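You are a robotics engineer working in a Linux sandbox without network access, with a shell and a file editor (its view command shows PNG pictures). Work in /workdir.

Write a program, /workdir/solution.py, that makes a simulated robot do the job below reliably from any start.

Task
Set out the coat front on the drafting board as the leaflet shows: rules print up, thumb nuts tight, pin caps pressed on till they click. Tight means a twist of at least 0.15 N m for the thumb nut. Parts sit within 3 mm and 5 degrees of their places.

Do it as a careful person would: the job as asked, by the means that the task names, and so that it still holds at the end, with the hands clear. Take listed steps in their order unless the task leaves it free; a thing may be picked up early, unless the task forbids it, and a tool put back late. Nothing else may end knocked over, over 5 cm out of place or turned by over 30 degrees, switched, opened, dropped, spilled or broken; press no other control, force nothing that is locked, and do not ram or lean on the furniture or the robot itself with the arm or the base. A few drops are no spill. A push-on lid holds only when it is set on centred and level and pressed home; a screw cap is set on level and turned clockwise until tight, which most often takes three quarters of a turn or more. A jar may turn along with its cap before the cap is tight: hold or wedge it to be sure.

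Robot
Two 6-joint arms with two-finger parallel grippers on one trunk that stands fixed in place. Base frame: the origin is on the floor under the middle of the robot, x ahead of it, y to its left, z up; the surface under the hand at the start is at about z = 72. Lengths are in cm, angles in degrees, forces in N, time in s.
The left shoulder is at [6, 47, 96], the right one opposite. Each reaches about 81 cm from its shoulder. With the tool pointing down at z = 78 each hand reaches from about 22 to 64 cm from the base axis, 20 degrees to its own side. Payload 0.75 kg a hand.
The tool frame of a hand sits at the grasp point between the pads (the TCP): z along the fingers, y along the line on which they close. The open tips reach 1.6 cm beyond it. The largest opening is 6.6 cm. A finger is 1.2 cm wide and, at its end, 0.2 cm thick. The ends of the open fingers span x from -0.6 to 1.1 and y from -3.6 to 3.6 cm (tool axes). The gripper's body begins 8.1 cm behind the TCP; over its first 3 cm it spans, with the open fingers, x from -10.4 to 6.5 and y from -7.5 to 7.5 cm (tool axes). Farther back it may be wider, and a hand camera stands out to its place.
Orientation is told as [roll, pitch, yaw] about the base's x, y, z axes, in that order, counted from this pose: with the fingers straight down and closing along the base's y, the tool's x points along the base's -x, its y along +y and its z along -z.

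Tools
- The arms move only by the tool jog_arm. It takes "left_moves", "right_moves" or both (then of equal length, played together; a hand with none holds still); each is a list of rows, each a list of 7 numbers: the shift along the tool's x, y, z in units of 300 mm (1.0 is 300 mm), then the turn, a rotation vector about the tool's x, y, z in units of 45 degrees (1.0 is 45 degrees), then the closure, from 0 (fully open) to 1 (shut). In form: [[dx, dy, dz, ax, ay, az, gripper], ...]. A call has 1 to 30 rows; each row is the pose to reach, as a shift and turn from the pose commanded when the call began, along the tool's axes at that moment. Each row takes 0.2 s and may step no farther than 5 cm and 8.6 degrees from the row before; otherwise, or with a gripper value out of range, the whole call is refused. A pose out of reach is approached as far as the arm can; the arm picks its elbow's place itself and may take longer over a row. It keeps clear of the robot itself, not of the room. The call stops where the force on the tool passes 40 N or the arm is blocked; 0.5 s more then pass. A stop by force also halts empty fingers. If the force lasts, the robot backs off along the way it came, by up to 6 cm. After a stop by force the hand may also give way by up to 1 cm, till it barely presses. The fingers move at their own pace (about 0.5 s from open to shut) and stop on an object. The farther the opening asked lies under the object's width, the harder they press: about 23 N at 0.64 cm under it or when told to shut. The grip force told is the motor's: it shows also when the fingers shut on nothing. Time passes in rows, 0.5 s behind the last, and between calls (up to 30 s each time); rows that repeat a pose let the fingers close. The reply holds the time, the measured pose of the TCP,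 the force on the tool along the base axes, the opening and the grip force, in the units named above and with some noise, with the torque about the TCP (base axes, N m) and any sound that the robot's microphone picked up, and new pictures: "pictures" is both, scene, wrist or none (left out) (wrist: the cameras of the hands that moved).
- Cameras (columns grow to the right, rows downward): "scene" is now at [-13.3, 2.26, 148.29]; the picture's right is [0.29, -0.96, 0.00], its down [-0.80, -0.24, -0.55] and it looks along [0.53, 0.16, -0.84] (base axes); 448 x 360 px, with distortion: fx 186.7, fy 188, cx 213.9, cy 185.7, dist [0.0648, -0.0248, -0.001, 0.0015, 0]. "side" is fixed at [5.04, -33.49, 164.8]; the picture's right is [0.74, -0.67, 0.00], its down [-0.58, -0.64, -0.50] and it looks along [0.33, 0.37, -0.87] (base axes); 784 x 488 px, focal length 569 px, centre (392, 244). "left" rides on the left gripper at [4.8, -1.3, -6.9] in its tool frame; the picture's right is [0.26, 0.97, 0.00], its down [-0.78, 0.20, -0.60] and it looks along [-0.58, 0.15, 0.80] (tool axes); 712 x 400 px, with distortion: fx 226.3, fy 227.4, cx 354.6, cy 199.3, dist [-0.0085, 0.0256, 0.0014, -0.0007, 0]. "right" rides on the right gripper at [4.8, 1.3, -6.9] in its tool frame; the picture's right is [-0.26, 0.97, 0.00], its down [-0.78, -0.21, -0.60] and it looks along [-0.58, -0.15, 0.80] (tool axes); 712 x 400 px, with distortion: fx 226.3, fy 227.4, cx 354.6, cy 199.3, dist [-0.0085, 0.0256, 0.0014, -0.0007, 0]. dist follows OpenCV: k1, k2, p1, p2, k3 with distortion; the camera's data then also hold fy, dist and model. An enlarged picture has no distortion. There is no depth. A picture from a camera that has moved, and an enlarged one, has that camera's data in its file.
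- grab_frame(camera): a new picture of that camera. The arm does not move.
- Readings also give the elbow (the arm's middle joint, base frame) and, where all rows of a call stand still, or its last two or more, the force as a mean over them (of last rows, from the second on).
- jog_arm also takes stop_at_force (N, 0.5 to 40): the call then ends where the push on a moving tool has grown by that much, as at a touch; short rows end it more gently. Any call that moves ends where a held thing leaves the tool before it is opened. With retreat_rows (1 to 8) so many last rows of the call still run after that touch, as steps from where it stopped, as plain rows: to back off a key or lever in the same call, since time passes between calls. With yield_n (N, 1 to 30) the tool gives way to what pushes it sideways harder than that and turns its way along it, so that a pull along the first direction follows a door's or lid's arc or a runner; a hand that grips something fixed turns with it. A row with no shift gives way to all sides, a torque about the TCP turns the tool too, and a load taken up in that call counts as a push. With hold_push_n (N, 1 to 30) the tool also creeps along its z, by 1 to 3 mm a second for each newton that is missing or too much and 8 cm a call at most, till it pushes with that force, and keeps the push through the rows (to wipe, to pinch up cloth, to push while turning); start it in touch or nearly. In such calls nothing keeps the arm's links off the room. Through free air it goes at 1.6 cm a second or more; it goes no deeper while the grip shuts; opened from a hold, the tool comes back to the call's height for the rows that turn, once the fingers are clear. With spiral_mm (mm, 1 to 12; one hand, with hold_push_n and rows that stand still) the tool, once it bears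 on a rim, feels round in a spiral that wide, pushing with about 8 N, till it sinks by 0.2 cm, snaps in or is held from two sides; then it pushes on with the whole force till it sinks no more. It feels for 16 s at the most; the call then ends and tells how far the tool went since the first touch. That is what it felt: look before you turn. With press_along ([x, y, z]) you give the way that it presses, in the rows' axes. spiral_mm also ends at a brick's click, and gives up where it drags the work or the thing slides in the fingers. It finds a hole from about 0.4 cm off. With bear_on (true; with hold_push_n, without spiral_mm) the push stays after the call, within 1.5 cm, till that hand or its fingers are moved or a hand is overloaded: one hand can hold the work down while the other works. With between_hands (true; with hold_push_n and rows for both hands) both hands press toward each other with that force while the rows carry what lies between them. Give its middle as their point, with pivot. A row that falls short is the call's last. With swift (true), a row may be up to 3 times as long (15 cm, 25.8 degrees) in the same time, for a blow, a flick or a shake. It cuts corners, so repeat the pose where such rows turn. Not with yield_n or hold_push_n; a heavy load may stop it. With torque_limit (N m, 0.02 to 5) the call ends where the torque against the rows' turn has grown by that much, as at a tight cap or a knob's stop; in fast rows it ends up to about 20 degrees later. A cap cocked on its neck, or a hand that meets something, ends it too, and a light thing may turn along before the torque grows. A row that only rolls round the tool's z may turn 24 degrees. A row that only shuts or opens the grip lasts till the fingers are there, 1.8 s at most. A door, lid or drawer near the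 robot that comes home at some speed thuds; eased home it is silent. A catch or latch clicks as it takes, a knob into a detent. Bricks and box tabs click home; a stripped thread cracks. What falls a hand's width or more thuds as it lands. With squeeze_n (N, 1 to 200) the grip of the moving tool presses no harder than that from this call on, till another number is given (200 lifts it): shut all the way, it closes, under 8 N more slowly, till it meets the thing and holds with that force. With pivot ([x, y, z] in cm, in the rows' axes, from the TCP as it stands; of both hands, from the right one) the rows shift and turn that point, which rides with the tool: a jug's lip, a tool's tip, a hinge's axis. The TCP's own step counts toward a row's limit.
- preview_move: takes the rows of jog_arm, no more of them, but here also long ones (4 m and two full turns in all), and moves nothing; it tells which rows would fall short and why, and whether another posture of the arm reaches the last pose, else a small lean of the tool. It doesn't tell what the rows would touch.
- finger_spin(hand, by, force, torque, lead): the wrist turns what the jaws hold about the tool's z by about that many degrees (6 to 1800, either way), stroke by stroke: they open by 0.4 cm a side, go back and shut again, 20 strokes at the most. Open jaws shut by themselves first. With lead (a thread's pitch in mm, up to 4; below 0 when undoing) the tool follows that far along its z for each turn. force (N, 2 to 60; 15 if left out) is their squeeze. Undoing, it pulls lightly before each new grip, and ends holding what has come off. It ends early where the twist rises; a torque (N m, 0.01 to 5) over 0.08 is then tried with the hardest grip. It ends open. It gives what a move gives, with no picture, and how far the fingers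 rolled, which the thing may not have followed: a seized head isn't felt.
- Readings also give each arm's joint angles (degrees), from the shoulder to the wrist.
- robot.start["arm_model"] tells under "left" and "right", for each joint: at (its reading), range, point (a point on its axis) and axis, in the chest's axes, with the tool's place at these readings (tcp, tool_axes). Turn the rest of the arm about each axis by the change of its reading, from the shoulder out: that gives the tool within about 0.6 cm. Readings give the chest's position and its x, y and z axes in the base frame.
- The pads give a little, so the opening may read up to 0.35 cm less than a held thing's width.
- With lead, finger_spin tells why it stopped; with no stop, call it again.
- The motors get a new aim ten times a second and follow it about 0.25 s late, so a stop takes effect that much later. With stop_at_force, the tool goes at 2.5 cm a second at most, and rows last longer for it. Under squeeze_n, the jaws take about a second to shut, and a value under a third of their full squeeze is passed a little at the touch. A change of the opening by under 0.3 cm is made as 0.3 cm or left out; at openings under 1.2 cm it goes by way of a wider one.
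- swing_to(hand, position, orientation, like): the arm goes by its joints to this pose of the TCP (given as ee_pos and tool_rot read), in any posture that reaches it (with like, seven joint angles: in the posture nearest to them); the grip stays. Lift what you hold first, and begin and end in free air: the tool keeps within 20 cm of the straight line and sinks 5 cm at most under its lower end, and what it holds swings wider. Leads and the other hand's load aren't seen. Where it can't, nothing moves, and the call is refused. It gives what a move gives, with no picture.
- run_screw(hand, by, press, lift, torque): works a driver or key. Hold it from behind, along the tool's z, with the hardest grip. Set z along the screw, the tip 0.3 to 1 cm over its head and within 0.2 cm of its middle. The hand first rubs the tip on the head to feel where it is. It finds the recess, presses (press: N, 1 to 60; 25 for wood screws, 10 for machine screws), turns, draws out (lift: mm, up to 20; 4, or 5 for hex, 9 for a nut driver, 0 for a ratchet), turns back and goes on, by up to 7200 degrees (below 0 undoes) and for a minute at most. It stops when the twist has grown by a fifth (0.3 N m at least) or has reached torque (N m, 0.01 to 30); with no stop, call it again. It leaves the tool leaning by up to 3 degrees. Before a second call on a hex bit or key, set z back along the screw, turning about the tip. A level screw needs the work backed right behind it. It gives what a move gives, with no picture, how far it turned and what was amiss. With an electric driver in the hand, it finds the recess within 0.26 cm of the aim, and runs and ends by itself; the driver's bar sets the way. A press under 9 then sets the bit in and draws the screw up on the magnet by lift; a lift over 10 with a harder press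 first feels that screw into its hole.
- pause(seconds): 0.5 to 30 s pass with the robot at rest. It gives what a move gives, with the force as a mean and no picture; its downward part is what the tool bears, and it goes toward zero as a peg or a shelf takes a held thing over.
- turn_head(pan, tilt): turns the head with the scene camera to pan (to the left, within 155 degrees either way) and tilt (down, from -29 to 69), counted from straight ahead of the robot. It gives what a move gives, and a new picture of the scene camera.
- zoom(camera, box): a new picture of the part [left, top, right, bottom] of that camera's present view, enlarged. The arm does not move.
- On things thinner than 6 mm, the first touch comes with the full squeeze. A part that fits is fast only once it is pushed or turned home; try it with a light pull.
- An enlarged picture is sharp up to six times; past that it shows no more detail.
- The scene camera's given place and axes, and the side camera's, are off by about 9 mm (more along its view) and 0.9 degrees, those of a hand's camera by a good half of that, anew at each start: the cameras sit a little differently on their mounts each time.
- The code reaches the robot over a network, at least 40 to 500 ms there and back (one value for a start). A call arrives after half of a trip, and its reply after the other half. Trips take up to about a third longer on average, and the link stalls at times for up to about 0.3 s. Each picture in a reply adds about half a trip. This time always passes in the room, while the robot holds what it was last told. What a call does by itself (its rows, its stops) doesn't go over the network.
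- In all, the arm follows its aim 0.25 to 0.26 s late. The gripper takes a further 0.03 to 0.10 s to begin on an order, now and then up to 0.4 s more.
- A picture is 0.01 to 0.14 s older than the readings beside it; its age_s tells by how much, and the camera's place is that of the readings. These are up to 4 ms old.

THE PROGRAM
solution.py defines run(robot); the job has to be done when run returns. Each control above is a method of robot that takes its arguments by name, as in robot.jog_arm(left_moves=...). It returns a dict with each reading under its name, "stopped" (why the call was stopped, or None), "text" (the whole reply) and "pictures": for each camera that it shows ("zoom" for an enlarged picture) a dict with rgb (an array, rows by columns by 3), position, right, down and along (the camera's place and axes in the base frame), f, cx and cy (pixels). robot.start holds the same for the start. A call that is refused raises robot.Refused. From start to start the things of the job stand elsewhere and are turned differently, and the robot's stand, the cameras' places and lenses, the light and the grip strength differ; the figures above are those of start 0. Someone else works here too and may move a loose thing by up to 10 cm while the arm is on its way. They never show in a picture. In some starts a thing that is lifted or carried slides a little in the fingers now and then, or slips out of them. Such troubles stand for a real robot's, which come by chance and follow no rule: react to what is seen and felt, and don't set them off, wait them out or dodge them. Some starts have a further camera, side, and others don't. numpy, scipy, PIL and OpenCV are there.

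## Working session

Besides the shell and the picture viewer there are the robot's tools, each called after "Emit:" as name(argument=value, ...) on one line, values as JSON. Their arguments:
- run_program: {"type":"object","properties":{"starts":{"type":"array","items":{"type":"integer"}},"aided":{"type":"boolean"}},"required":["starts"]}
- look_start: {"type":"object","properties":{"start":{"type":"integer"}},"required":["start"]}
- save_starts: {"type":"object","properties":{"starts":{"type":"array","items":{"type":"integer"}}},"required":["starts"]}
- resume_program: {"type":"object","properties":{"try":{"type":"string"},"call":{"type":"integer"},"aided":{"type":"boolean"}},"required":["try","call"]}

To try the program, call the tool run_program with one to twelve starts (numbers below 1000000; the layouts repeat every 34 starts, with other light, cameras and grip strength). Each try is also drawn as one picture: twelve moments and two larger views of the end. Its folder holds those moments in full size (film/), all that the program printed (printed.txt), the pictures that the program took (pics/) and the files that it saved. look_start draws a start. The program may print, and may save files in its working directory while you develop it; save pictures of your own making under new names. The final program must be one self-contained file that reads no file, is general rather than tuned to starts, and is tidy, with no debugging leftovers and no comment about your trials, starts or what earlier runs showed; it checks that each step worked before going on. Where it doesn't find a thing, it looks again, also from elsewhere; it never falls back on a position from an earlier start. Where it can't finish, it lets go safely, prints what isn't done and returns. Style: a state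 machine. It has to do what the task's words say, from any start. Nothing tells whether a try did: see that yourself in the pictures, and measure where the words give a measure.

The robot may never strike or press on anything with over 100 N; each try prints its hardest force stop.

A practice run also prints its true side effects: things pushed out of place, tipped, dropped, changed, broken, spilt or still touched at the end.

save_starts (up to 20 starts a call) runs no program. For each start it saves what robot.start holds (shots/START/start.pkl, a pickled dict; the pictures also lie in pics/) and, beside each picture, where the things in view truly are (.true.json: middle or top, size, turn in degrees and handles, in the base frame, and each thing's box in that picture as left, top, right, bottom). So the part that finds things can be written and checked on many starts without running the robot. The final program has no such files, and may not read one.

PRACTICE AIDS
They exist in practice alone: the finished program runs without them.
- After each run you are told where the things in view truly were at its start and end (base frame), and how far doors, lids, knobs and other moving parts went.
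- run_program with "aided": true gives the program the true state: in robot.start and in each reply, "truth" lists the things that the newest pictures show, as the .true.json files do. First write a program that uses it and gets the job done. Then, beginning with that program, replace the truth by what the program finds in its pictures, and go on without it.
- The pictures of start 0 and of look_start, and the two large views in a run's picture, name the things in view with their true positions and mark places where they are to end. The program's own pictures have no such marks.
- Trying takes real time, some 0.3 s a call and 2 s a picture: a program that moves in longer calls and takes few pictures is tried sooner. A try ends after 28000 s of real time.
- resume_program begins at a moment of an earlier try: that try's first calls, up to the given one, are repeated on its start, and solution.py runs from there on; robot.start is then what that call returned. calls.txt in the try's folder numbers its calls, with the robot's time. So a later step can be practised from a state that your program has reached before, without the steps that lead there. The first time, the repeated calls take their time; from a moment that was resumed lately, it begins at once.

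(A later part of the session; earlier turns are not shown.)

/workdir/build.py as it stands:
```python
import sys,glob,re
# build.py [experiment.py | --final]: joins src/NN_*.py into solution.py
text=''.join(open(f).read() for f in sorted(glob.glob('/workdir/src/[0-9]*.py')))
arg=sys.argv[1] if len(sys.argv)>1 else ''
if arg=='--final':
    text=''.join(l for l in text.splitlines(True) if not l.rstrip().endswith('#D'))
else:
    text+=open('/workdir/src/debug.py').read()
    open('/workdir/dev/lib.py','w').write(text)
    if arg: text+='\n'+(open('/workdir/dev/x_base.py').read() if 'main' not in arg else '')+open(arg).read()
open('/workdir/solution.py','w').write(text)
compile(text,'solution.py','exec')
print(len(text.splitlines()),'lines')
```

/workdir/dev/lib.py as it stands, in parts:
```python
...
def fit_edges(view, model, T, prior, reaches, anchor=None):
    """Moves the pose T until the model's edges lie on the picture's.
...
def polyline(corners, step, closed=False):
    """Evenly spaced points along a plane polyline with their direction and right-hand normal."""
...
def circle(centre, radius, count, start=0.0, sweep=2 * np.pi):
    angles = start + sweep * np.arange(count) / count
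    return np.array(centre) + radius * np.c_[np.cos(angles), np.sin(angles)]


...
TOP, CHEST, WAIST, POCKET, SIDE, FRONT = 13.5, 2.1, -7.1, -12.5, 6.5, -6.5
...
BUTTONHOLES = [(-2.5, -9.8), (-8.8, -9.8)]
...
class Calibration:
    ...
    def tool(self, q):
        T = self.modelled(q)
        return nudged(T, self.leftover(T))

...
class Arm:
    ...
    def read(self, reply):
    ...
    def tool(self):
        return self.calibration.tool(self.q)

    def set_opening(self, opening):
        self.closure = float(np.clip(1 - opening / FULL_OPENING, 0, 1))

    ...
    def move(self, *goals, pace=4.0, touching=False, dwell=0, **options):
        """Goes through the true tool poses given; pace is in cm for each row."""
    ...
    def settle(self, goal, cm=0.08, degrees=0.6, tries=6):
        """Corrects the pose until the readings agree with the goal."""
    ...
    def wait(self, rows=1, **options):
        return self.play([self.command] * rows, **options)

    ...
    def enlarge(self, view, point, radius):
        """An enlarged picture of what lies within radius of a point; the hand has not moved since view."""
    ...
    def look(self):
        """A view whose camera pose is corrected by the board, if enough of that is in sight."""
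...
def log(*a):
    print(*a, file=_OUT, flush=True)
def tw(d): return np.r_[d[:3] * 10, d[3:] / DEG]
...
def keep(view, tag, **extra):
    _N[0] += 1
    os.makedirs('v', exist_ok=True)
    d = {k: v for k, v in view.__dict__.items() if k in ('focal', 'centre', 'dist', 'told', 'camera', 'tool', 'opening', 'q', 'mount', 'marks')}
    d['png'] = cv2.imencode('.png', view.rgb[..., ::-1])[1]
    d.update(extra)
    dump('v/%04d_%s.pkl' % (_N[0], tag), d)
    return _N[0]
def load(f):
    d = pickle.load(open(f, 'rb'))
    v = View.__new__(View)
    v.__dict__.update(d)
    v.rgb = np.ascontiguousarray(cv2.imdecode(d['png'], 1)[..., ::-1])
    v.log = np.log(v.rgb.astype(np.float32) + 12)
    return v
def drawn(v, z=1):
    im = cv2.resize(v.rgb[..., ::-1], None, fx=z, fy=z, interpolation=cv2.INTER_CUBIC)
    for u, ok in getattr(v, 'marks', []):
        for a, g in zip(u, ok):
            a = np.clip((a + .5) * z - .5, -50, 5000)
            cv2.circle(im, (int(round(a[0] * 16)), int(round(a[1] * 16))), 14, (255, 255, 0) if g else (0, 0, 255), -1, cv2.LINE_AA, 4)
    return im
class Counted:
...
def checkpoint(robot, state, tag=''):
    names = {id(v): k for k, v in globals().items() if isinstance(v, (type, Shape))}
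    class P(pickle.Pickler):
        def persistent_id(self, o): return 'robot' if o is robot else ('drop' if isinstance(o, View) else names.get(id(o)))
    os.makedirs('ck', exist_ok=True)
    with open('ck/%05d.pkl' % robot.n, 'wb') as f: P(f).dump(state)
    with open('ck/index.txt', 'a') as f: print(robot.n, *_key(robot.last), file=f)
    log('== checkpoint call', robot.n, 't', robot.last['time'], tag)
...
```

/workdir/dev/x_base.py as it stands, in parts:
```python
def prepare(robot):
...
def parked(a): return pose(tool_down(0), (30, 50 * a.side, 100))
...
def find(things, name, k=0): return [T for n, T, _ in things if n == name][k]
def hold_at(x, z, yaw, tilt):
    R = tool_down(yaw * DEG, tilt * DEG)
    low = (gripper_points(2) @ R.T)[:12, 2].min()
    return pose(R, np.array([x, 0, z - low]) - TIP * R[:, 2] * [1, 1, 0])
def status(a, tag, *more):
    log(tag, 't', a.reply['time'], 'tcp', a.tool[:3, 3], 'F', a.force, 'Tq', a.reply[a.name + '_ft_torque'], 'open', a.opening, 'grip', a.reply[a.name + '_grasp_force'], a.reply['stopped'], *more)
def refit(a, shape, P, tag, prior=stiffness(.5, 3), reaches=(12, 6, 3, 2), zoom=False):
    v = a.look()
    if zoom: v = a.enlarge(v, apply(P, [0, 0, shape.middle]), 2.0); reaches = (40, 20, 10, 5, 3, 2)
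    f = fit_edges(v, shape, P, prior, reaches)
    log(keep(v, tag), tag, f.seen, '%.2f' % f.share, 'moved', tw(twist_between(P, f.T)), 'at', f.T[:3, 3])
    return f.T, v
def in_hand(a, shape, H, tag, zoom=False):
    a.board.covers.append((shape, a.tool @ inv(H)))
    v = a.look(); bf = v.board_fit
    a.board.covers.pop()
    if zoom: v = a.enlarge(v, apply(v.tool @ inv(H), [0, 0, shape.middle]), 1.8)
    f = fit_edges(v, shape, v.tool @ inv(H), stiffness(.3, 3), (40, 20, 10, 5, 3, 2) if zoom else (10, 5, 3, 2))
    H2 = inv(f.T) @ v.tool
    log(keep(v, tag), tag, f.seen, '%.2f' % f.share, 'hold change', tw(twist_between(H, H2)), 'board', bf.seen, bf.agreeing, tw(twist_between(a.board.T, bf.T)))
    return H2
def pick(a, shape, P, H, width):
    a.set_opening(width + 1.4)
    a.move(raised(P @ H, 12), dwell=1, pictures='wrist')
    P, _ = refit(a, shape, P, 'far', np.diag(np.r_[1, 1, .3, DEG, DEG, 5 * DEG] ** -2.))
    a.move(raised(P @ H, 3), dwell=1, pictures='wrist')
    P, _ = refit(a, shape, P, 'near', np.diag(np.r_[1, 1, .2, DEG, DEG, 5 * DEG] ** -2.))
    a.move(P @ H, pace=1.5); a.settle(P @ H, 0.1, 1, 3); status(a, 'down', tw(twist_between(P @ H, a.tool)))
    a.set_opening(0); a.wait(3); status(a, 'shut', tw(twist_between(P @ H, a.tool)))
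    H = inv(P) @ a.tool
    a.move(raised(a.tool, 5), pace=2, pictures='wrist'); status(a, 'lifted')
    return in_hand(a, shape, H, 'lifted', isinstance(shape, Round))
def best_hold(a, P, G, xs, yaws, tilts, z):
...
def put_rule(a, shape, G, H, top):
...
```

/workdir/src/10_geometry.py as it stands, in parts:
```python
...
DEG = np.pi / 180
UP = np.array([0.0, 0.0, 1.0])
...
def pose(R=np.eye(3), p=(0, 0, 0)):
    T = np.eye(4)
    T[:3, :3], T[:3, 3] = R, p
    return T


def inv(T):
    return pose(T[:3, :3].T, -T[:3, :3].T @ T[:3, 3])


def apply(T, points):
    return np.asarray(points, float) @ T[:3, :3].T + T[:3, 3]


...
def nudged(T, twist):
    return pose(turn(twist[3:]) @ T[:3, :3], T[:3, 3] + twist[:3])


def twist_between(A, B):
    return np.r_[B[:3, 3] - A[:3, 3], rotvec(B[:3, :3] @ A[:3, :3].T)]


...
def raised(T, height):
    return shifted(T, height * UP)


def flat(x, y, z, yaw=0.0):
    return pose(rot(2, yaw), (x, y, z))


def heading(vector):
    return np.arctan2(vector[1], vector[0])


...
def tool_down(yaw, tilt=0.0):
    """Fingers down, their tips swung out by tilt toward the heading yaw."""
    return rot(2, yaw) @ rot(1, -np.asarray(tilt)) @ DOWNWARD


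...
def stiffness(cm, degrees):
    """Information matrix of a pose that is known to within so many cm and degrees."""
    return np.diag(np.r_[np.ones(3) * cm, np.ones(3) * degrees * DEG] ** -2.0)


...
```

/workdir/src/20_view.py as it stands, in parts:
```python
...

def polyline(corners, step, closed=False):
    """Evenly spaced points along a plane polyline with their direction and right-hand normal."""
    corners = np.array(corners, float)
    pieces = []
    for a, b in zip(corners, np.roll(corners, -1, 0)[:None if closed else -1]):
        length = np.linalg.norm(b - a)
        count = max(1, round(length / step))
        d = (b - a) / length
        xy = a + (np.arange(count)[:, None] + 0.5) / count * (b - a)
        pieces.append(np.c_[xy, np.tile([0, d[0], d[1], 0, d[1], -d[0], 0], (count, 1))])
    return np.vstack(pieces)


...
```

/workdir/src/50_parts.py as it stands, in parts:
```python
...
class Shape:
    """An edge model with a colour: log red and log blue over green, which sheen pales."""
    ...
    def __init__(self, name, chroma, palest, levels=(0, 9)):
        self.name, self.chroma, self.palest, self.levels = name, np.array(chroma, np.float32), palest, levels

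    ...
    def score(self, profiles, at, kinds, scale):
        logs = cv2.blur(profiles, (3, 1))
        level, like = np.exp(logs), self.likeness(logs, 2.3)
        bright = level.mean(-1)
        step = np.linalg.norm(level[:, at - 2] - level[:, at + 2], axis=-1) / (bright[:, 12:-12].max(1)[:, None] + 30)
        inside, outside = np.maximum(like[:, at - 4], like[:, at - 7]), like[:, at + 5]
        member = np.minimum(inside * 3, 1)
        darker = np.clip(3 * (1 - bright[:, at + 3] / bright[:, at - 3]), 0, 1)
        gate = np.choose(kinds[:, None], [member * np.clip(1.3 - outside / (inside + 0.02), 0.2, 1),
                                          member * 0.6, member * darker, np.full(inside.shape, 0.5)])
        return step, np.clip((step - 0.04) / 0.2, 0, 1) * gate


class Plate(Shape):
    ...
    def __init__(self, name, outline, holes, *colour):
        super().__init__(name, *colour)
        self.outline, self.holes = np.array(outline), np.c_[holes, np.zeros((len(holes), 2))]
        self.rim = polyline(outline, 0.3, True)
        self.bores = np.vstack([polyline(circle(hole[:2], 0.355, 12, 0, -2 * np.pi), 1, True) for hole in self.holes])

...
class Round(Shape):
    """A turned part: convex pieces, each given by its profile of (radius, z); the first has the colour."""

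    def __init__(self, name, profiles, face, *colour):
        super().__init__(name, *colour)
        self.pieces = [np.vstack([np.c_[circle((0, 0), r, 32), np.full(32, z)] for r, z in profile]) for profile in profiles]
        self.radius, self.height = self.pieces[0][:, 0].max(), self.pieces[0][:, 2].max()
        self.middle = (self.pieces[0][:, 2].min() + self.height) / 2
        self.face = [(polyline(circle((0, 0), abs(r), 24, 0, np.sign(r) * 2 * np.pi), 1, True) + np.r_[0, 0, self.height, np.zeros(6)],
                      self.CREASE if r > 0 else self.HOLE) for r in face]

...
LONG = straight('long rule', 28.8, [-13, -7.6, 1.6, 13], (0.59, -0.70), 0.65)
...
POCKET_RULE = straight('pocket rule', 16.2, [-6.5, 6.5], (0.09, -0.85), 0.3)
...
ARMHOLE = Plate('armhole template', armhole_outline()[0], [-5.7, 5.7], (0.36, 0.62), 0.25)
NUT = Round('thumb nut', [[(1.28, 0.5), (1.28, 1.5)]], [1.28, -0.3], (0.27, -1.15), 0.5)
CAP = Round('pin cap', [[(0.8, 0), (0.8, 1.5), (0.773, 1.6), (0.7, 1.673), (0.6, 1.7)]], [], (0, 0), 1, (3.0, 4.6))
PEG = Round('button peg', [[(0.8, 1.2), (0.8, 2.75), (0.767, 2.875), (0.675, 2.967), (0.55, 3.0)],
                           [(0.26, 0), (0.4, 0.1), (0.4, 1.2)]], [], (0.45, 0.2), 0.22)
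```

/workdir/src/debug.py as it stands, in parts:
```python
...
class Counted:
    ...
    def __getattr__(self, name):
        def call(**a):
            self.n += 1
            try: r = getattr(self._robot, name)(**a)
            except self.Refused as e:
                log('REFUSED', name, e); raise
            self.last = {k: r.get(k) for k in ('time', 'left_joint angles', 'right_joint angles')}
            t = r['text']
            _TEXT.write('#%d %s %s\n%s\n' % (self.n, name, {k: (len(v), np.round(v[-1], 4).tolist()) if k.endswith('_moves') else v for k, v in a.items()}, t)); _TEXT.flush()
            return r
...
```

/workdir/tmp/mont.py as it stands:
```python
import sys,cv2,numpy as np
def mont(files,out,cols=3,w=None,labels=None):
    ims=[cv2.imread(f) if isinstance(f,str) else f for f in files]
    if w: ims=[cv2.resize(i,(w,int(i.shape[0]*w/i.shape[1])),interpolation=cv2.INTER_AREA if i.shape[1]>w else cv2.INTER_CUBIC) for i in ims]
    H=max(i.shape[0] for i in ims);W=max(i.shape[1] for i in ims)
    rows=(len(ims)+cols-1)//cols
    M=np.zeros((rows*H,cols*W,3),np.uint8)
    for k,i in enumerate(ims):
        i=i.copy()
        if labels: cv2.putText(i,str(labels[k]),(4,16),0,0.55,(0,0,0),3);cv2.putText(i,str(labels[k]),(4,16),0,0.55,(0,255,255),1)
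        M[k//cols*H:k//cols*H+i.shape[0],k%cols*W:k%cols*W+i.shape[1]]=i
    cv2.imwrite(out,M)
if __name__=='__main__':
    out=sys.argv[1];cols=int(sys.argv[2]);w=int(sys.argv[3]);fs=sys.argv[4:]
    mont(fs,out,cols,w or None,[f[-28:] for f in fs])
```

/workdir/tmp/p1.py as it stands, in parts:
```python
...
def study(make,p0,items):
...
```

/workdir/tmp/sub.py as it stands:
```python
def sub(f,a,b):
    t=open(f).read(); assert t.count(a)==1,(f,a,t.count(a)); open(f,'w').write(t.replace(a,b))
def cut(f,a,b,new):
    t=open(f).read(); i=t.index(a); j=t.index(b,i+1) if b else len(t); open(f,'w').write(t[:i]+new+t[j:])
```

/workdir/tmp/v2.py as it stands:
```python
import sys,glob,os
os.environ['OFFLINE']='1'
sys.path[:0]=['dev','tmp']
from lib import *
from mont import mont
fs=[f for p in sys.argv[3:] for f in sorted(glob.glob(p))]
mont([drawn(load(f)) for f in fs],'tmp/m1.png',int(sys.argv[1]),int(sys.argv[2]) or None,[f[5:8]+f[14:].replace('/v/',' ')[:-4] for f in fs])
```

```bash
cd /workdir && d=$(ls -d runs/* | tail -1); echo $d; cat $d/out.txt; python3 tmp/v2.py 3 560 "$d/v/*"
```

```text
runs/017_start0
restore (np.float64(0.9000000000000408), '/workdir/runs/016_start0/ck/index.txt', 95)
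hold (np.float64(2.9105198882985266), -2, 0, 0, array([50.74, 51.  , 57.13, 57.28]))
3 far 146 1.00 moved [ 1.57  0.65 -1.27 -0.1  -0.31  0.3 ] at [ 52.12 -21.63  73.47]
4 near 139 0.92 moved [ 0.06 -0.08  0.03 -0.06 -0.2   0.06] at [ 52.13 -21.64  73.48]
down t 285.3 tcp [ 50.11 -21.63  75.08] F [-10.   -5.8   3.8] Tq [-0.1, 0.03, -0.09] open 3.41 grip 0.1 None [-0.05  0.11 -0.28  0.01  0.36  0.41]
shut t 286.7 tcp [ 50.17 -21.62  75.06] F [-7.6 -3.4  3.1] Tq [-0.04, 0.14, -0.05] open 1.9 grip 23.7 None [ 0.55  0.18 -0.5   0.    0.16  0.4 ]
lifted t 288.0 tcp [ 50.21 -21.63  79.68] F [-0.2 -0.7 -5.5] Tq [0.11, -0.04, 0.06] open 1.9 grip 23.2 None
5 lifted 128 0.94 hold change [ 0.08  1.11  0.27 -0.33  0.49 -0.84] board 10 10 [-0.15 -0.45 -0.6   0.05 -0.05  0.06]
6 over 128 0.92 hold change [-0.16 -0.31 -0.72 -0.05 -0.07  0.09] board 34 34 [-0.09  0.22  0.05 -0.02  0.01  0.  ]
7 settled 122 0.93 hold change [-0.15 -0.1   0.24  0.05  0.06  0.06] board 38 38 [ 0.11  0.32 -0.17 -0.02  0.03  0.02]
start t 293.1 tcp [40.43 -1.19 77.65] F [ 4.5  6.9 -2.8] Tq [0.03, 0.02, -0.08] open 1.9 grip 23.1 None [ 0.6   0.75 15.78  0.01 -0.22  0.34]
down t 295.7 tcp [40.51 -1.11 77.29] F [-0.4  0.5 17.9] Tq [-0.4, 0.35, 0.18] open 1.9 grip 23.1 None [ 1.39  1.46 12.24  0.36 -0.47 -0.19]
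8 down 122 0.97 hold change [ 0.53  0.08 -0.07 -0.37  1.06 -0.39] board 38 38 [ 0.29  0.39 -0.2  -0.02  0.03  0.01]
9 placed 137 0.82 moved [ 0.35  0.89  7.66 -0.24 -0.67  0.23] at [42.37 -1.43 75.27]
== checkpoint call 114 t 299.0 pocket
10 far 96 0.98 moved [ 1.26  0.45 -0.9  -0.21  0.04 -0.97] at [ 40.62 -12.12  72.71]
11 near 102 0.98 moved [-0.09  0.09  0.58  0.01 -0.2  -0.23] at [ 40.61 -12.11  72.77]
down t 305.1 tcp [ 40.56 -12.13  74.93] F [1.1 1.4 3.4] Tq [-0.04, 0.12, 0.1] open 4.0 grip 0.1 None [-0.48 -0.33  0.6   0.15 -0.01 -0.48]
shut t 306.5 tcp [ 40.54 -12.24  74.81] F [-2.3 -3.4  4.4] Tq [0.16, -0.03, 0.03] open 2.34 grip 23.4 None [-0.61 -1.36 -0.63 -0.15 -0.11 -0.49]
lifted t 307.9 tcp [ 40.42 -12.31  79.68] F [-0.1 -0.3 -7. ] Tq [0.14, -0.07, -0.02] open 2.34 grip 22.6 None
12 lifted 81 0.51 hold change [-1.61  1.39  0.49  0.52  0.51 -0.82] board 52 52 [-0.25  0.22 -0.16  0.02  0.05  0.04]
13 over 84 0.48 hold change [ 0.53 -0.   -0.59 -0.08 -0.76  0.72] board 124 123 [ 0.01  0.35 -0.12 -0.11 -0.12  0.01]
14 settled 79 0.44 hold change [ 0.05 -0.05 -0.61  0.33 -0.7  -1.11] board 116 115 [ 0.08  0.14 -0.06 -0.23 -0.39 -0.03]
start t 315.1 tcp [35.7  -1.08 78.15] F [-1.5 -2.3 -4.5] Tq [0.06, -0.12, -0.13] open 2.34 grip 23.2 None [ 0.03 -0.02  0.38]
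== checkpoint call 129 t None nut over
down t 317.1 tcp [35.7  -1.02 77.8 ] F [-0.5 -2.  11.2] Tq [-0.23, 0.02, 0.12] open 2.34 grip 23.5 None [0.03 0.03 0.03]
15 down 88 0.49 hold change [ 0.28  0.28  0.74 -0.89  0.48 -1.44] board 114 111 [ 0.08  0.   -0.16 -0.28 -0.51 -0.06]
== checkpoint call 131 t None nut down
, tilt: [10.0, 52.0]
fingers rolled: 143.0
strokes: 5
stopped: the arm has no room for the strokes {'stopped': 'the arm has no room for the strokes', 'time': 344.2, 'head pan, tilt': [10.0, 52.0], 'fingers rolled': 143.0, 'strokes': 5, 'pictures': {}}
spun t 344.2 tcp [35.84 -0.91 77.81] F [-3.5 -3.1 -0.1] Tq [0.01, -0.3, 0.13] open 2.52 grip 17.6 the arm has no room for the strokes [-0.22 -0.13  0.05] [ 59.05  52.87  60.3   -1.56  67.2  175.15]
[([34.8, -0.3, 76.3], -26.0, 0), ([39.5, -17.5, 73.5], 90.0, 0), ([39.5, -23.5, 73.5], 90.0, 0), ([40.9, -28.7, 73.5], -175.0, 0)]
, tilt: [10.0, 52.0]
fingers rolled: 3.0
strokes: 3
stopped: the arm has no room for the strokes {'stopped': 'the arm has no room for the strokes', 'time': 366.0, 'head pan, tilt': [10.0, 52.0], 'fingers rolled': 3.0, 'strokes': 3, 'pictures': {}}
spun t 366.0 tcp [35.88 -0.91 77.85] F [2.1 4.  0.2] Tq [-0.14, -0.28, 0.13] open 2.52 grip 17.8 the arm has no room for the strokes [-0.22 -0.1   0.08] [ 58.54  52.81  60.37  -0.14  67.11 175.19]
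[([34.8, -0.3, 76.3], -27.0, 0), ([39.5, -17.5, 73.5], 90.0, 0), ([39.5, -23.5, 73.5], 90.0, 0), ([40.9, -28.7, 73.5], -175.0, 0)]
, tilt: [10.0, 52.0]
fingers rolled: 3.0
strokes: 3
stopped: the arm has no room for the strokes {'stopped': 'the arm has no room for the strokes', 'time': 388.9, 'head pan, tilt': [10.0, 52.0], 'fingers rolled': 3.0, 'strokes': 3, 'pictures': {}}
spun t 388.9 tcp [35.84 -1.08 77.94] F [-2.5 -0.9  0.5] Tq [-0.24, -0.24, 0.12] open 2.52 grip 18.2 the arm has no room for the strokes [-0.3  -0.26  0.18] [ 58.16  52.79  60.26   0.79  67.82 175.16]
[([34.8, -0.3, 76.3], -28.0, 0), ([39.5, -17.5, 73.5], 90.0, 0), ([39.5, -23.5, 73.5], 90.0, 0), ([40.9, -28.7, 73.5], -175.0, 0)]
16 nut 105 0.47 moved [-0.38 -0.8   4.61 -0.69 -0.54  0.61] at [35.82 -1.02 75.46]
```

View /workdir/tmp/m1.png

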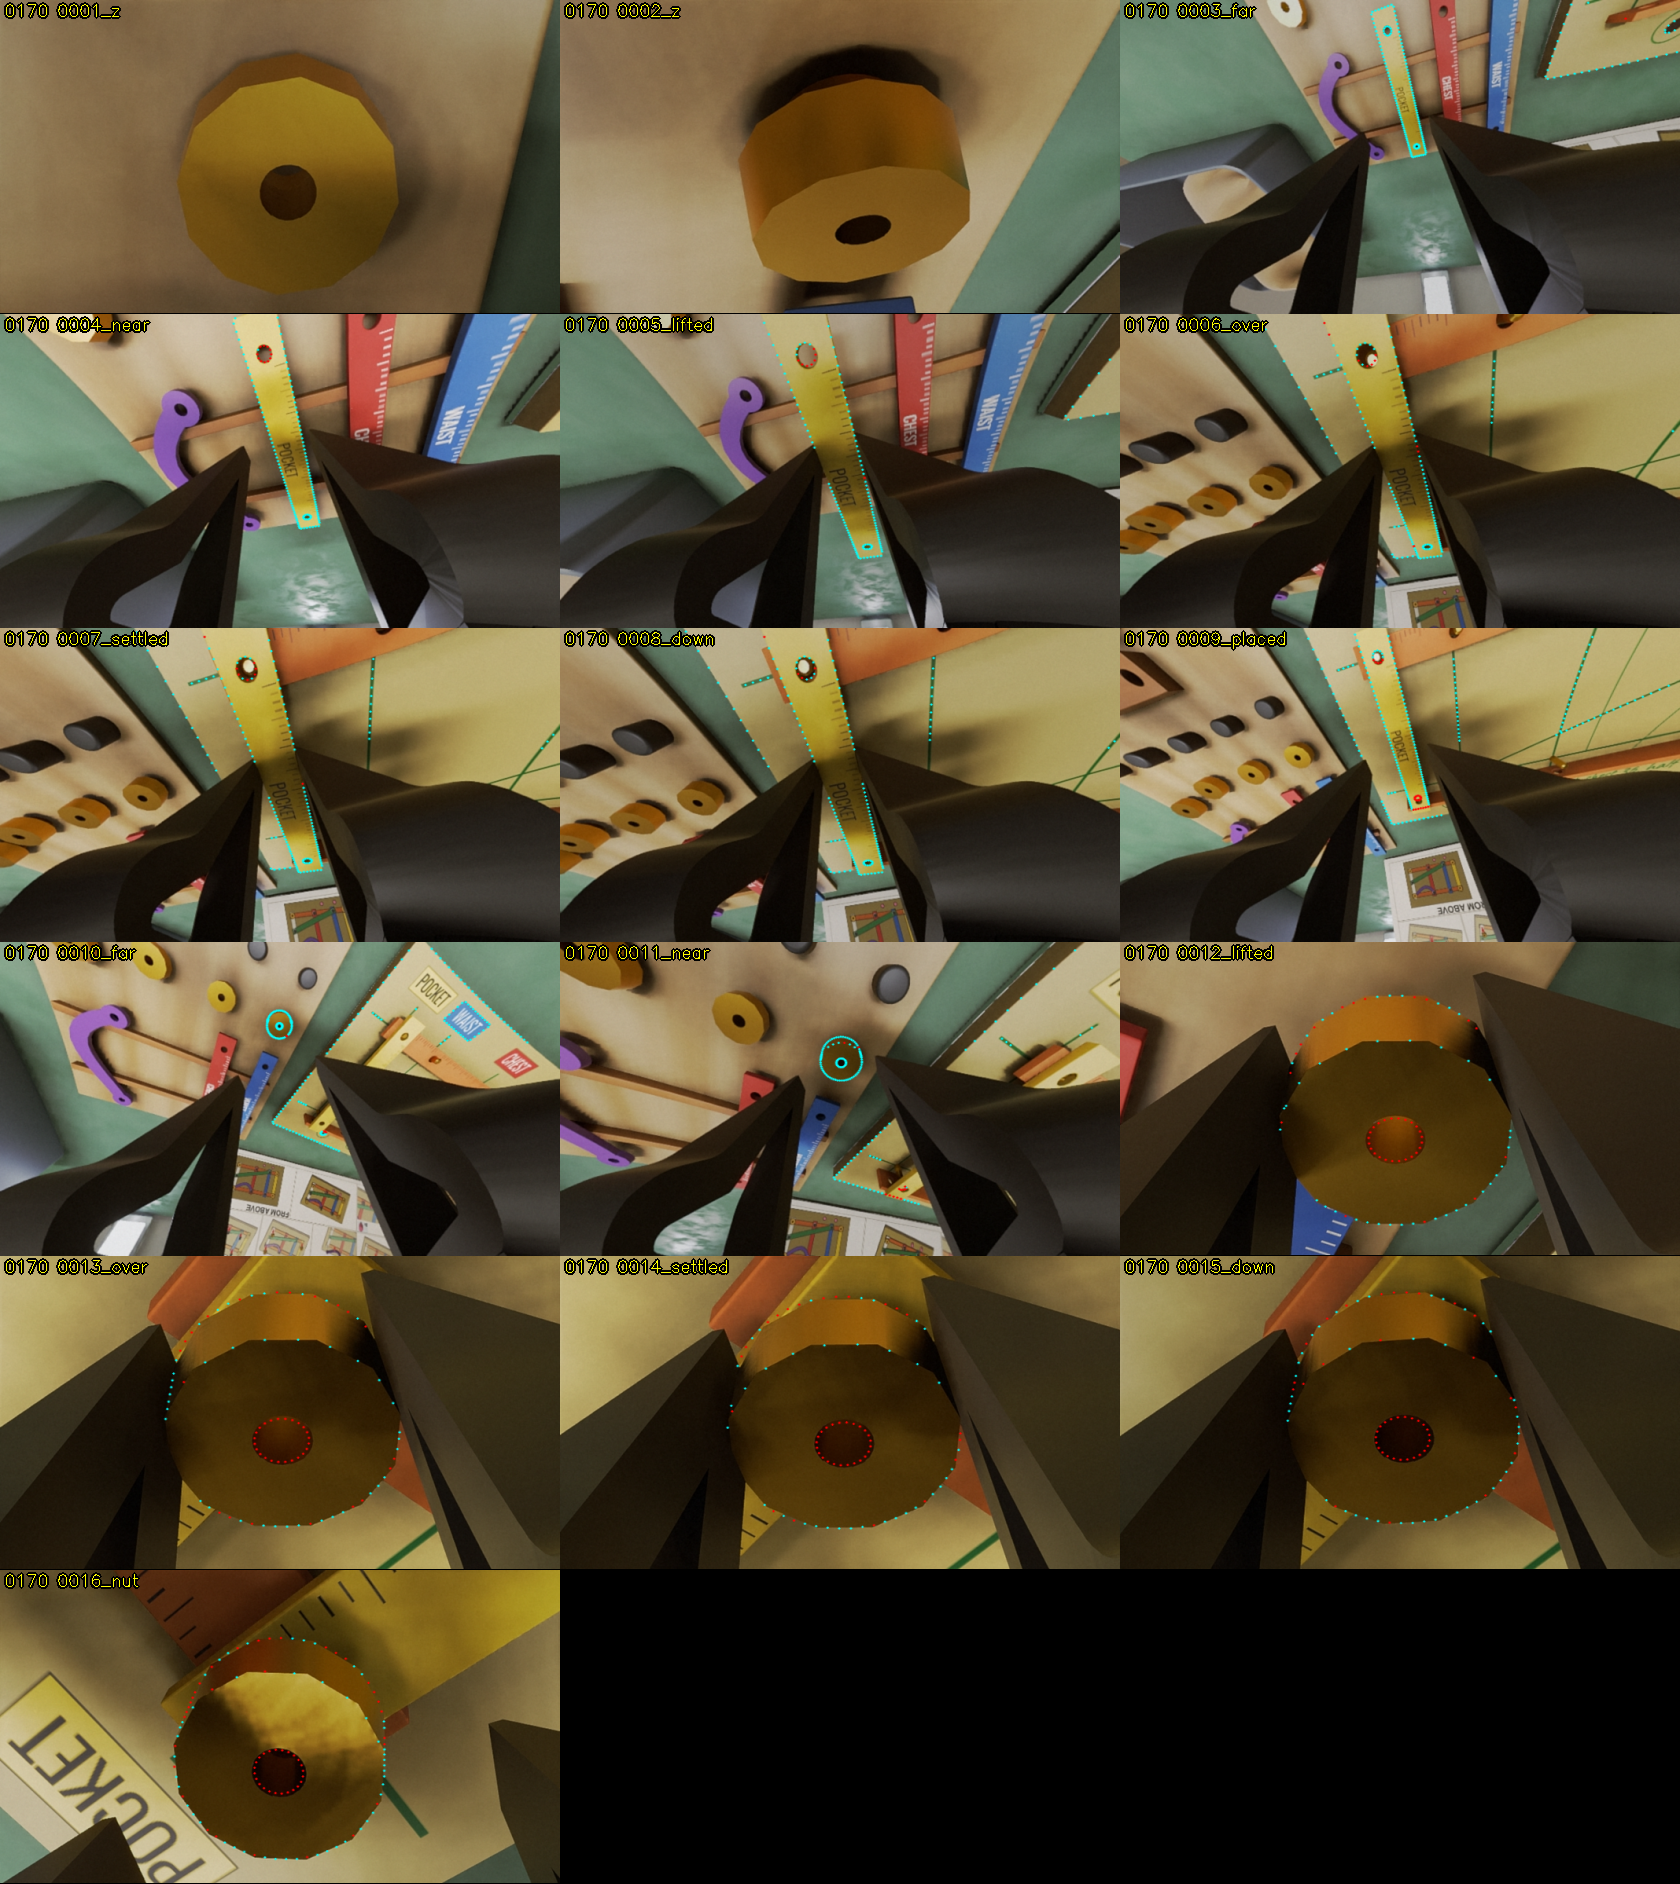

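```bash
cd /workdir && python3 - <<'E'
import sys; sys.path[:0]=['tmp']
from sub import *
f='src/50_parts.py'
sub(f,'''    def __init__(self, name, profiles, face, *colour):
        super().__init__(name, *colour)
        self.pieces = [np.vstack([np.c_[circle((0, 0), r, 32), np.full(32, z)] for r, z in profile]) for profile in profiles]''',
'''    def __init__(self, name, profiles, sides, face, *colour):
        super().__init__(name, *colour)
        self.sides = sides
        self.pieces = [np.vstack([np.c_[circle((0, 0), r, sides), np.full(sides, z)] for r, z in profile]) for profile in profiles]''')
sub(f,'''        self.face = [(polyline(circle((0, 0), abs(r), 24, 0, np.sign(r) * 2 * np.pi), 1, True) + np.r_[0, 0, self.height, np.zeros(6)],
                      self.CREASE if r > 0 else self.HOLE) for r in face]''',
'''        self.face = [(polyline(outline, 0.14, True) + np.r_[self.height * UP, np.zeros(6)], kind) for outline, kind in face]''')
sub(f,"[[(1.28, 0.5), (1.28, 1.5)]], [1.28, -0.3], (0.27","[[(1.3, 0.3), (1.3, 1.5)]], 12,\n            [(circle((0, 0), 1.3, 12), Shape.CREASE), (circle((0, 0), 0.33, 20)[::-1], Shape.HOLE)], (0.27")
sub(f,"(0.6, 1.7)]], []","(0.6, 1.7)]], 32, []")
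sub(f,"(0.4, 1.2)]], []","(0.4, 1.2)]], 32, []")
sub(f,"member * darker,","member * (0.3 + 0.7 * darker),")
E
python3 build.py; cat > tmp/p2.py <<'E'
exec(open('tmp/p1.py').read().split("L=lambda")[0])
def nut(p): return Round('n',[[(1.3,p[0]),(1.3,1.5)]],12,[(circle((0,0),1.3,12),Shape.CREASE),(circle((0,0),p[1],20)[::-1],Shape.HOLE)],(0.27,-1.15),.5)
items=[]
for n in (1,2):
    v=load(f'runs/017_start0/v/{n:04d}_z.pkl')
    items.append((v,max((v.target@flat(0,0,-.75,a*DEG) for a in (0,10,20)),key=lambda T:fit_edges(v,NUT,T,stiffness(1,5),(40,20,10,5,3)).agreeing)))
ims=study(nut,[.3,.33],items)
for n in ('0012_lifted','0013_over','0014_settled','0015_down'):
    v=load(f'runs/017_start0/v/{n}.pkl'); v.marks=[]
    fs=[fit_edges(v,NUT,v.tool@inv(pose(tool_down(0),(0,0,2.1)))@flat(0,0,0,a*DEG),stiffness(.3,5),(40,20,10,5,3,2)) for a in (0,15)]
    for f in fs: print(n,f.seen,f.share,tw(twist_between(pose(tool_down(0),(0,0,2.1)),inv(f.T)@v.tool)), f.T[:3,3])
    v.marks=[v.marks[np.argmax([f.share for f in fs])]]; ims.append(drawn(v))
mont(ims,'tmp/m1.png',3,560)
E
python3 tmp/p2.py
```

```text
989 lines
[0.4, 0.33] -10.381605
[0.46, 0.33] -10.682224
[0.496, 0.33] -11.375715
[0.496, 0.33] -11.376358
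[0.496, 0.336] -11.399534
[0.492, 0.333] -11.41762
114 0.9736842105263158 [ 1.16  0.52  0.41  0.06 -0.13  0.34]
117 0.9914529914529915 [ 1.25  0.82  0.37 -0.03 -0.04  0.31]
0012_lifted 96 0.23958333333333334 [ 2.38 -1.14 -3.8   4.98 12.41  1.49] [ 40.55 -12.29  77.95]
0012_lifted 93 0.21505376344086022 [  1.93  -1.51  -1.79   4.82  18.38 -16.73] [ 40.73 -12.08  77.79]
0013_over 93 0.3548387096774194 [ 3.12 -0.86 -4.31  1.84 14.72  0.66] [35.64 -0.98 76.81]
0013_over 95 0.3157894736842105 [  2.25  -1.51  -3.02   5.26  14.84 -18.66] [35.75 -0.93 76.7 ]
0014_settled 93 0.3333333333333333 [ 2.81 -0.72 -3.98  2.7  15.68  1.87] [35.82 -0.93 76.43]
0014_settled 96 0.28125 [  2.23  -1.26  -3.49   2.78  15.4  -17.9 ] [35.81 -0.87 76.39]
0015_down 89 0.7865168539325843 [-2.15  0.78 -0.61  0.25 -0.35 -4.65] [35.88 -0.89 75.77]
0015_down 93 0.3010752688172043 [  0.12   0.71  -0.87  -1.46   7.75 -14.69] [35.85 -0.79 75.81]
```

View /workdir/tmp/m1.png

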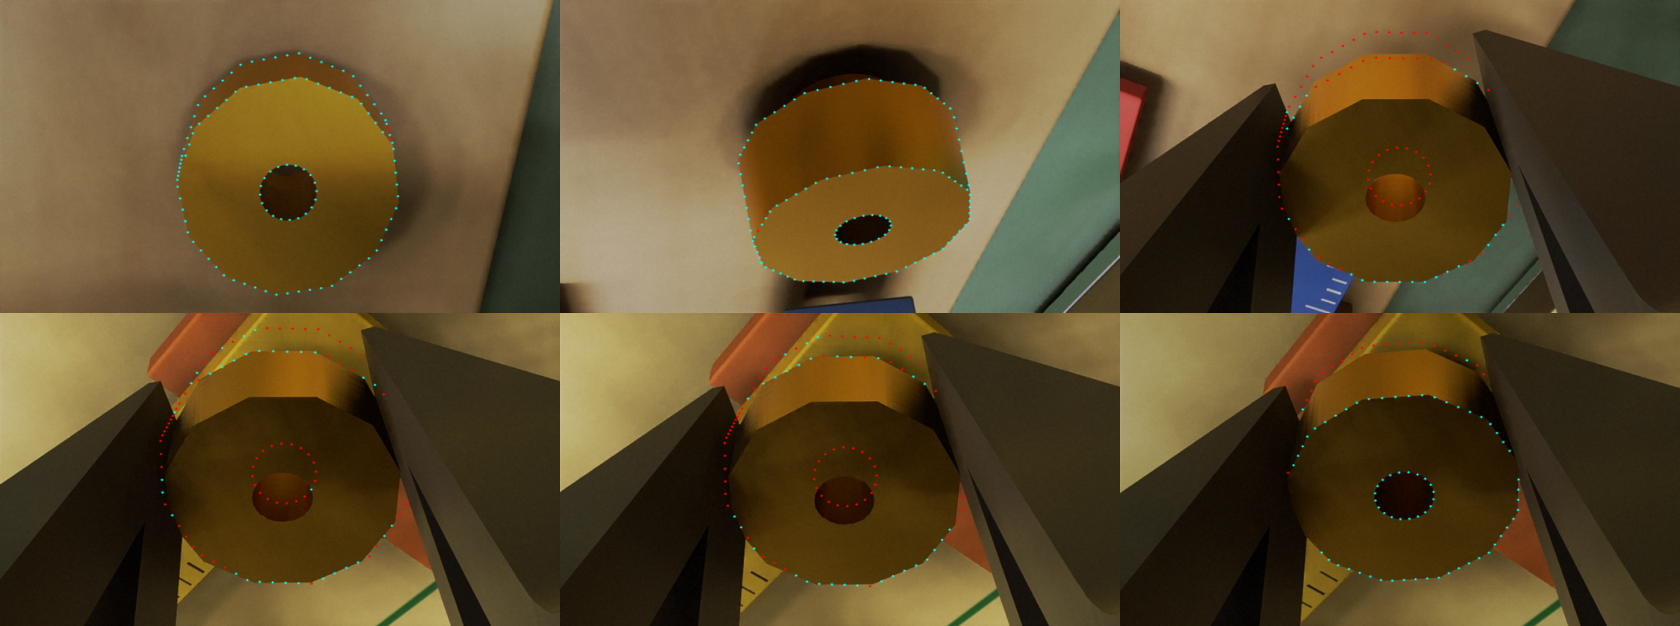

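```bash
cd /workdir && python3 - <<'E'
import sys; sys.path[:0]=['tmp']
from sub import *
sub('src/50_parts.py','[[(1.3, 0.3), (1.3, 1.5)]]','[[(1.3, 0.5), (1.3, 1.5)]]')
sub('src/20_view.py','''def polyline(''','''def best_fit(view, model, T, spread, starts=8):
    """The best of several fits begun around T; spread holds the doubts about T along the world's axes."""
    prior, random = np.diag(np.array(spread) ** -2.0), np.random.default_rng(0)
    best = fit_edges(view, model, T, prior, (6, 3, 2))
    for _ in range(starts):
        if best.share > 0.93:
            break
        fit = fit_edges(view, model, nudged(T, random.normal(size=6) * spread), prior, (6, 3, 2), T)
        if fit.agreeing * fit.share > best.agreeing * best.share:
            best = fit
    view.marks = [m for m in getattr(view, 'marks', []) if m[1] is best.agrees]  #D
    return best


def polyline(''')
f='dev/x_base.py'
cut(f,'def in_hand','def pick','''def in_hand(a, shape, H, tag, zoom=False):
    a.board.covers.append((shape, a.tool @ inv(H)))
    v = a.look(); bf = v.board_fit
    a.board.covers.pop()
    f = best_fit(v, shape, v.tool @ inv(H), np.r_[.2, .2, .15, 2 * DEG, 2 * DEG, (10 if shape is NUT else 2) * DEG], 16)
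    s0 = f.share
    if zoom:
        w = a.enlarge(v, apply(f.T, [0, 0, shape.middle]), 1.8)
        f = fit_edges(w, shape, w.tool @ inv(v.tool) @ f.T, stiffness(.2, 3), (8, 4, 3, 2)); v = w
    H2 = inv(f.T) @ v.tool
    log(keep(v, tag), tag, f.seen, '%.2f %.2f' % (s0, f.share), 'hold change', tw(twist_between(H, H2)), 'board', bf.seen, bf.agreeing, tw(twist_between(a.board.T, bf.T)))
    return H2
''')
open(f,'a').write('''def truth_of(a, name, near):
    t = [t for t in a.robot.grab_frame(camera=a.name)['truth'] if t['name'] == name]
    return t and (lambda t: (t['centre'], t['yaw'], t['tilt']))(min(t, key=lambda t: np.linalg.norm(np.array(t['centre']) - near)))
def extra(r): return {k: v for k, v in r.items() if not any(s in k for s in ('left', 'right', 'chest', 'text', 'truth', 'time', 'head', 'pictures')) and v is not None}
def put_round(a, shape, G, H, yaw):
    def goal(z):
        Z = inv(H); Z = flat(0, 0, 0, yaw - heading(-H[:2, 0]))
        return raised(G, z) @ Z @ H
    a.move(goal(4), goal(.6), dwell=1, pictures='wrist')
    H = in_hand(a, shape, H, 'over', True)
    a.settle(goal(.25), .05); a.wait(pictures='wrist')
    H = in_hand(a, shape, H, 'settled', True); a.settle(goal(.25), .06); status(a, 'start', (a.tool @ inv(H))[:3, 3] - G[:3, 3])
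    return H, goal(0)
''')
E
cat > dev/x4.py <<'E'
def run(robot):
    robot = Counted(robot)
    S = prepare(robot); L, R, board, things = S['L'], S['R'], S['board'], S['things']
    for a, sh, n, k, G, top in ((L, LONG, 'long drafting rule', 1, flat(.5, FRONT, 0), 2.3), (L, LONG, 'long drafting rule', 0, flat(.5, SIDE, 0), 2.3),
                           (R, POCKET_RULE, 'pocket line rule', 0, flat(POCKET, 0, .5, -np.pi / 2), 1.3)):
        if a is R: L.move(parked(L)); R.read(robot.pause(seconds=.5))
        P = find(things, n, k) @ flat(0, 0, -.3); G = board.T @ G
        H = pick(a, sh, P, best_hold(a, P, G, range(-4, 5), (0, 180), range(-30, 35, 5), 0.05), 2.0)
        put_rule(a, sh, G, H, top); log(truth_of(a, n, G[:3, 3]))
    checkpoint(robot, S, 'pocket')
    P = flat(*find(things, 'thumb nut', 0)[:2, 3], 72.8, 40 * DEG)
    H = pick(a, NUT, P, hold_at(0, .6, 0, 0), 2.6)
    G = flat(*apply(board.T, [POCKET, SIDE, 1.8]), 0)
    H, g = put_round(a, NUT, G, H, 150 * DEG)
    a.move(raised(g, -1.0), pace=.3, touching=True, dwell=1); status(a, 'down', (a.tool @ inv(H))[:3, 3] - G[:3, 3], truth_of(a, 'thumb nut', G[:3, 3]))
    for stroke in range(5):
        g = a.tool
        for k in range(1, 7):
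            c = nudged(g, np.r_[0, 0, 0, 0, 0, -35 * DEG * k]); c[2, 3] = a.tool[2, 3] - .3
            ok = a.move(c, touching=True, torque_limit=.3); status(a, 'turn %d' % (35 * k), a.q[5] / DEG, extra(a.reply), truth_of(a, 'thumb nut', G[:3, 3]))
            if not ok: break
        a.set_opening(3.6); a.wait(3)
        if not ok: break
        a.move(pose(g[:3, :3], a.tool[:3, 3])); a.set_opening(0); a.wait(3)
    a.move(raised(a.tool, 6), pictures='wrist'); refit(a, NUT, raised(G, -.8), 'nut', zoom=True)
    checkpoint(robot, S, 'nut')
    P = flat(*find(things, 'pin cap', 0)[:2, 3], 72.8, 10 * DEG)
    H = pick(a, CAP, P, hold_at(0, .6, 0, 12), 1.6)
    G = flat(*apply(board.T, [WAIST, SIDE, 1.8]), 0)
    H, g = put_round(a, CAP, G, H, 60 * DEG)
    for z in (-.3, -.6, -1, -1.5, -2, -2.5, -3):
        a.move(raised(g, z), pace=.3, touching=True, dwell=1); status(a, 'cap %.1f' % z, (a.tool @ inv(H))[:3, 3] - G[:3, 3], extra(a.reply), truth_of(a, 'pin cap', G[:3, 3]))
    a.wait(pictures='wrist'); in_hand(a, CAP, H, 'cap down', True)
    a.move(raised(a.tool, 0)); a.set_opening(3); a.wait(3); a.move(raised(a.tool, 6), pictures='wrist'); refit(a, CAP, raised(G, -.8), 'cap', zoom=True)
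    P = find(things, 'button peg', 0); P = flat(*P[:2, 3], P[2, 3] - 1.5, 30 * DEG)
    H = pick(a, PEG, P, hold_at(0, 1.6, 0, 28), 1.6)
    G = flat(*apply(board.T, [*BUTTONHOLES[1], 0]), 0)
    H, g = put_round(a, PEG, G, H, 48 * DEG)
    for z in (-.3, -.6, -1, -1.5, -2, -2.5):
        a.move(raised(g, z), pace=.3, touching=True, dwell=1); status(a, 'peg %.1f' % z, (a.tool @ inv(H))[:3, 3] - G[:3, 3], extra(a.reply), truth_of(a, 'button peg', G[:3, 3]))
    a.move(raised(a.tool, 0)); a.set_opening(3); a.wait(3); a.move(raised(a.tool, 6), pictures='wrist'); refit(a, PEG, raised(G, -1.2), 'peg', zoom=True)
E
python3 build.py dev/x4.py
```

```text
1151 lines
```

Emit:
resume_program(try="015_start0", call=45, aided=true)

```text
start 0: the program crashed; ended at 179 s after 0 calls; force stops 0; side effects: none; picture: runs/018_start0/film.png
truly, at the start (base frame, cm): drafting board middle [42.4, 11.6, 74.2], turned 85.0 degrees; long drafting rule middle [44.5, 51.7, 73.8], turned -2.0 degrees; long drafting rule middle [44.2, 46.5, 73.8], turned -2.0 degrees; top line rule middle [43.8, 36.1, 73.8], turned -2.0 degrees; chest line rule middle [51.0, -16.0, 73.8], turned 0.0 degrees; waist line rule middle [51.0, -11.0, 73.8], turned 0.0 degrees; pocket line rule middle [51.0, -21.0, 73.8], turned 0.0 degrees; lapel rule middle [44.0, 41.3, 73.8], turned -2.0 degrees; armhole template middle [51.6, -28.1, 73.8], turned 0.0 degrees; button peg middle [30.1, -31.7, 74.3], turned 168.0 degrees; button peg middle [27.5, -17.6, 73.5], turned 36.0 degrees; thumb nut middle [39.5, -11.5, 73.5], turned 90.0 degrees; thumb nut middle [39.5, -17.5, 73.5], turned 90.0 degrees; thumb nut middle [39.5, -23.5, 73.5], turned 90.0 degrees; thumb nut middle [40.9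, -28.7, 73.5], turned -175.0 degrees; pin cap middle [34.8, -10.9, 73.6], turned 90.0 degrees
truly, at the end (base frame, cm): drafting board middle [42.4, 11.6, 74.2], turned 85.0 degrees; long drafting rule middle [44.5, 51.7, 73.8], turned -2.0 degrees; long drafting rule middle [44.2, 46.5, 73.8], turned -2.0 degrees; top line rule middle [43.8, 36.1, 73.8], turned -2.0 degrees; chest line rule middle [51.0, -16.0, 73.8], turned 0.0 degrees; waist line rule middle [51.0, -11.0, 73.8], turned 0.0 degrees; pocket line rule middle [51.0, -21.0, 73.8], turned 0.0 degrees; lapel rule middle [44.0, 41.3, 73.8], turned -2.0 degrees; armhole template middle [51.6, -28.1, 73.8], turned 0.0 degrees; button peg middle [30.1, -31.7, 74.3], turned 168.0 degrees; button peg middle [27.5, -17.6, 73.5], turned 36.0 degrees; thumb nut middle [39.5, -11.5, 73.5], turned 90.0 degrees; thumb nut middle [39.5, -17.5, 73.5], turned 90.0 degrees; thumb nut middle [39.5, -23.5, 73.5], turned 90.0 degrees; thumb nut middle [40.9, -28.7, 73.5], turned -175.0 degrees; pin cap middle [34.8, -10.9, 73.6], turned 90.0 degrees
Traceback (most recent call last):
  File "solution.py", line 1113, in run
    S = prepare(robot); L, R, board, things = S['L'], S['R'], S['board'], S['things']
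  File "solution.py", line 1006, in prepare
    state = restore(robot)
  File "solution.py", line 995, in restore
    for row in np.loadtxt(f, ndmin=2):
               ~~~~~~~~~~^^^^^^^^^^^^
ValueError: the number of columns changed from 16 to 4 at row 2; use `usecols` to select a subset and avoid this error
```

```bash
cd /workdir && d=$(ls -d runs/* | tail -1); echo $d; grep -v -E 'far|near|^shut|^lifted' $d/out.txt | sed 's/np.float64//g' | cut -c1-250
```

```text
runs/018_start0
```

```bash
cd /workdir && rm -rf runs/017_start0/ck runs/016_start0/ck && sed -i "s/            self.last = {k: r.get(k)/            if 'left_joint angles' in r: self.last = {k: r.get(k)/" src/debug.py && python3 build.py dev/x4.py
```

```text
1151 lines
```

Emit:
resume_program(try="015_start0", call=45, aided=true)

```text
start 0: the program ran to its end; ended at 464 s after 200 calls; force stops 1, the hardest at 40 N; side effects: none; picture: runs/019_start0/film.png
truly, at the start (base frame, cm): drafting board middle [42.4, 11.6, 74.2], turned 85.0 degrees; long drafting rule middle [44.5, 51.7, 73.8], turned -2.0 degrees; long drafting rule middle [44.2, 46.5, 73.8], turned -2.0 degrees; top line rule middle [43.8, 36.1, 73.8], turned -2.0 degrees; chest line rule middle [51.0, -16.0, 73.8], turned 0.0 degrees; waist line rule middle [51.0, -11.0, 73.8], turned 0.0 degrees; pocket line rule middle [51.0, -21.0, 73.8], turned 0.0 degrees; lapel rule middle [44.0, 41.3, 73.8], turned -2.0 degrees; armhole template middle [51.6, -28.1, 73.8], turned 0.0 degrees; button peg middle [30.1, -31.7, 74.3], turned 168.0 degrees; button peg middle [27.5, -17.6, 73.5], turned 36.0 degrees; thumb nut middle [39.5, -11.5, 73.5], turned 90.0 degrees; thumb nut middle [39.5, -17.5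, 73.5], turned 90.0 degrees; thumb nut middle [39.5, -23.5, 73.5], turned 90.0 degrees; thumb nut middle [40.9, -28.7, 73.5], turned -175.0 degrees; pin cap middle [34.8, -10.9, 73.6], turned 90.0 degrees
truly, at the end (base frame, cm): drafting board middle [42.3, 11.5, 74.2], turned 85.0 degrees; long drafting rule middle [35.9, 12.6, 74.2], turned 85.0 degrees; long drafting rule middle [48.8, 11.3, 74.2], turned 85.0 degrees; top line rule middle [43.8, 36.1, 73.8], turned -2.0 degrees; chest line rule middle [51.1, -15.9, 73.8], turned 0.0 degrees; waist line rule middle [51.0, -10.9, 73.8], turned 0.0 degrees; pocket line rule middle [41.5, 0.8, 74.7], turned -21.0 degrees; lapel rule middle [44.0, 41.3, 73.8], turned -2.0 degrees; armhole template middle [51.7, -28.0, 73.8], turned 0.0 degrees; button peg middle [51.3, 1.8, 74.3], turned -175.0 degrees; button peg middle [27.5, -17.6, 73.5], turned 36.0 degrees; thumb nut middle [34.7, -0.4, 76.2], turned 83.0 degrees; thumb nut middle [39.6, -17.4, 73.5], turned 90.0 degrees; thumb nut middle [39.6, -23.4, 73.5], turned 90.0 degrees; thumb nut middle [41.0, -28.6, 73.5], turned -175.0 degrees; pin cap middle [35.2, 5.0, 75.9], turned 128.0 degrees
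```

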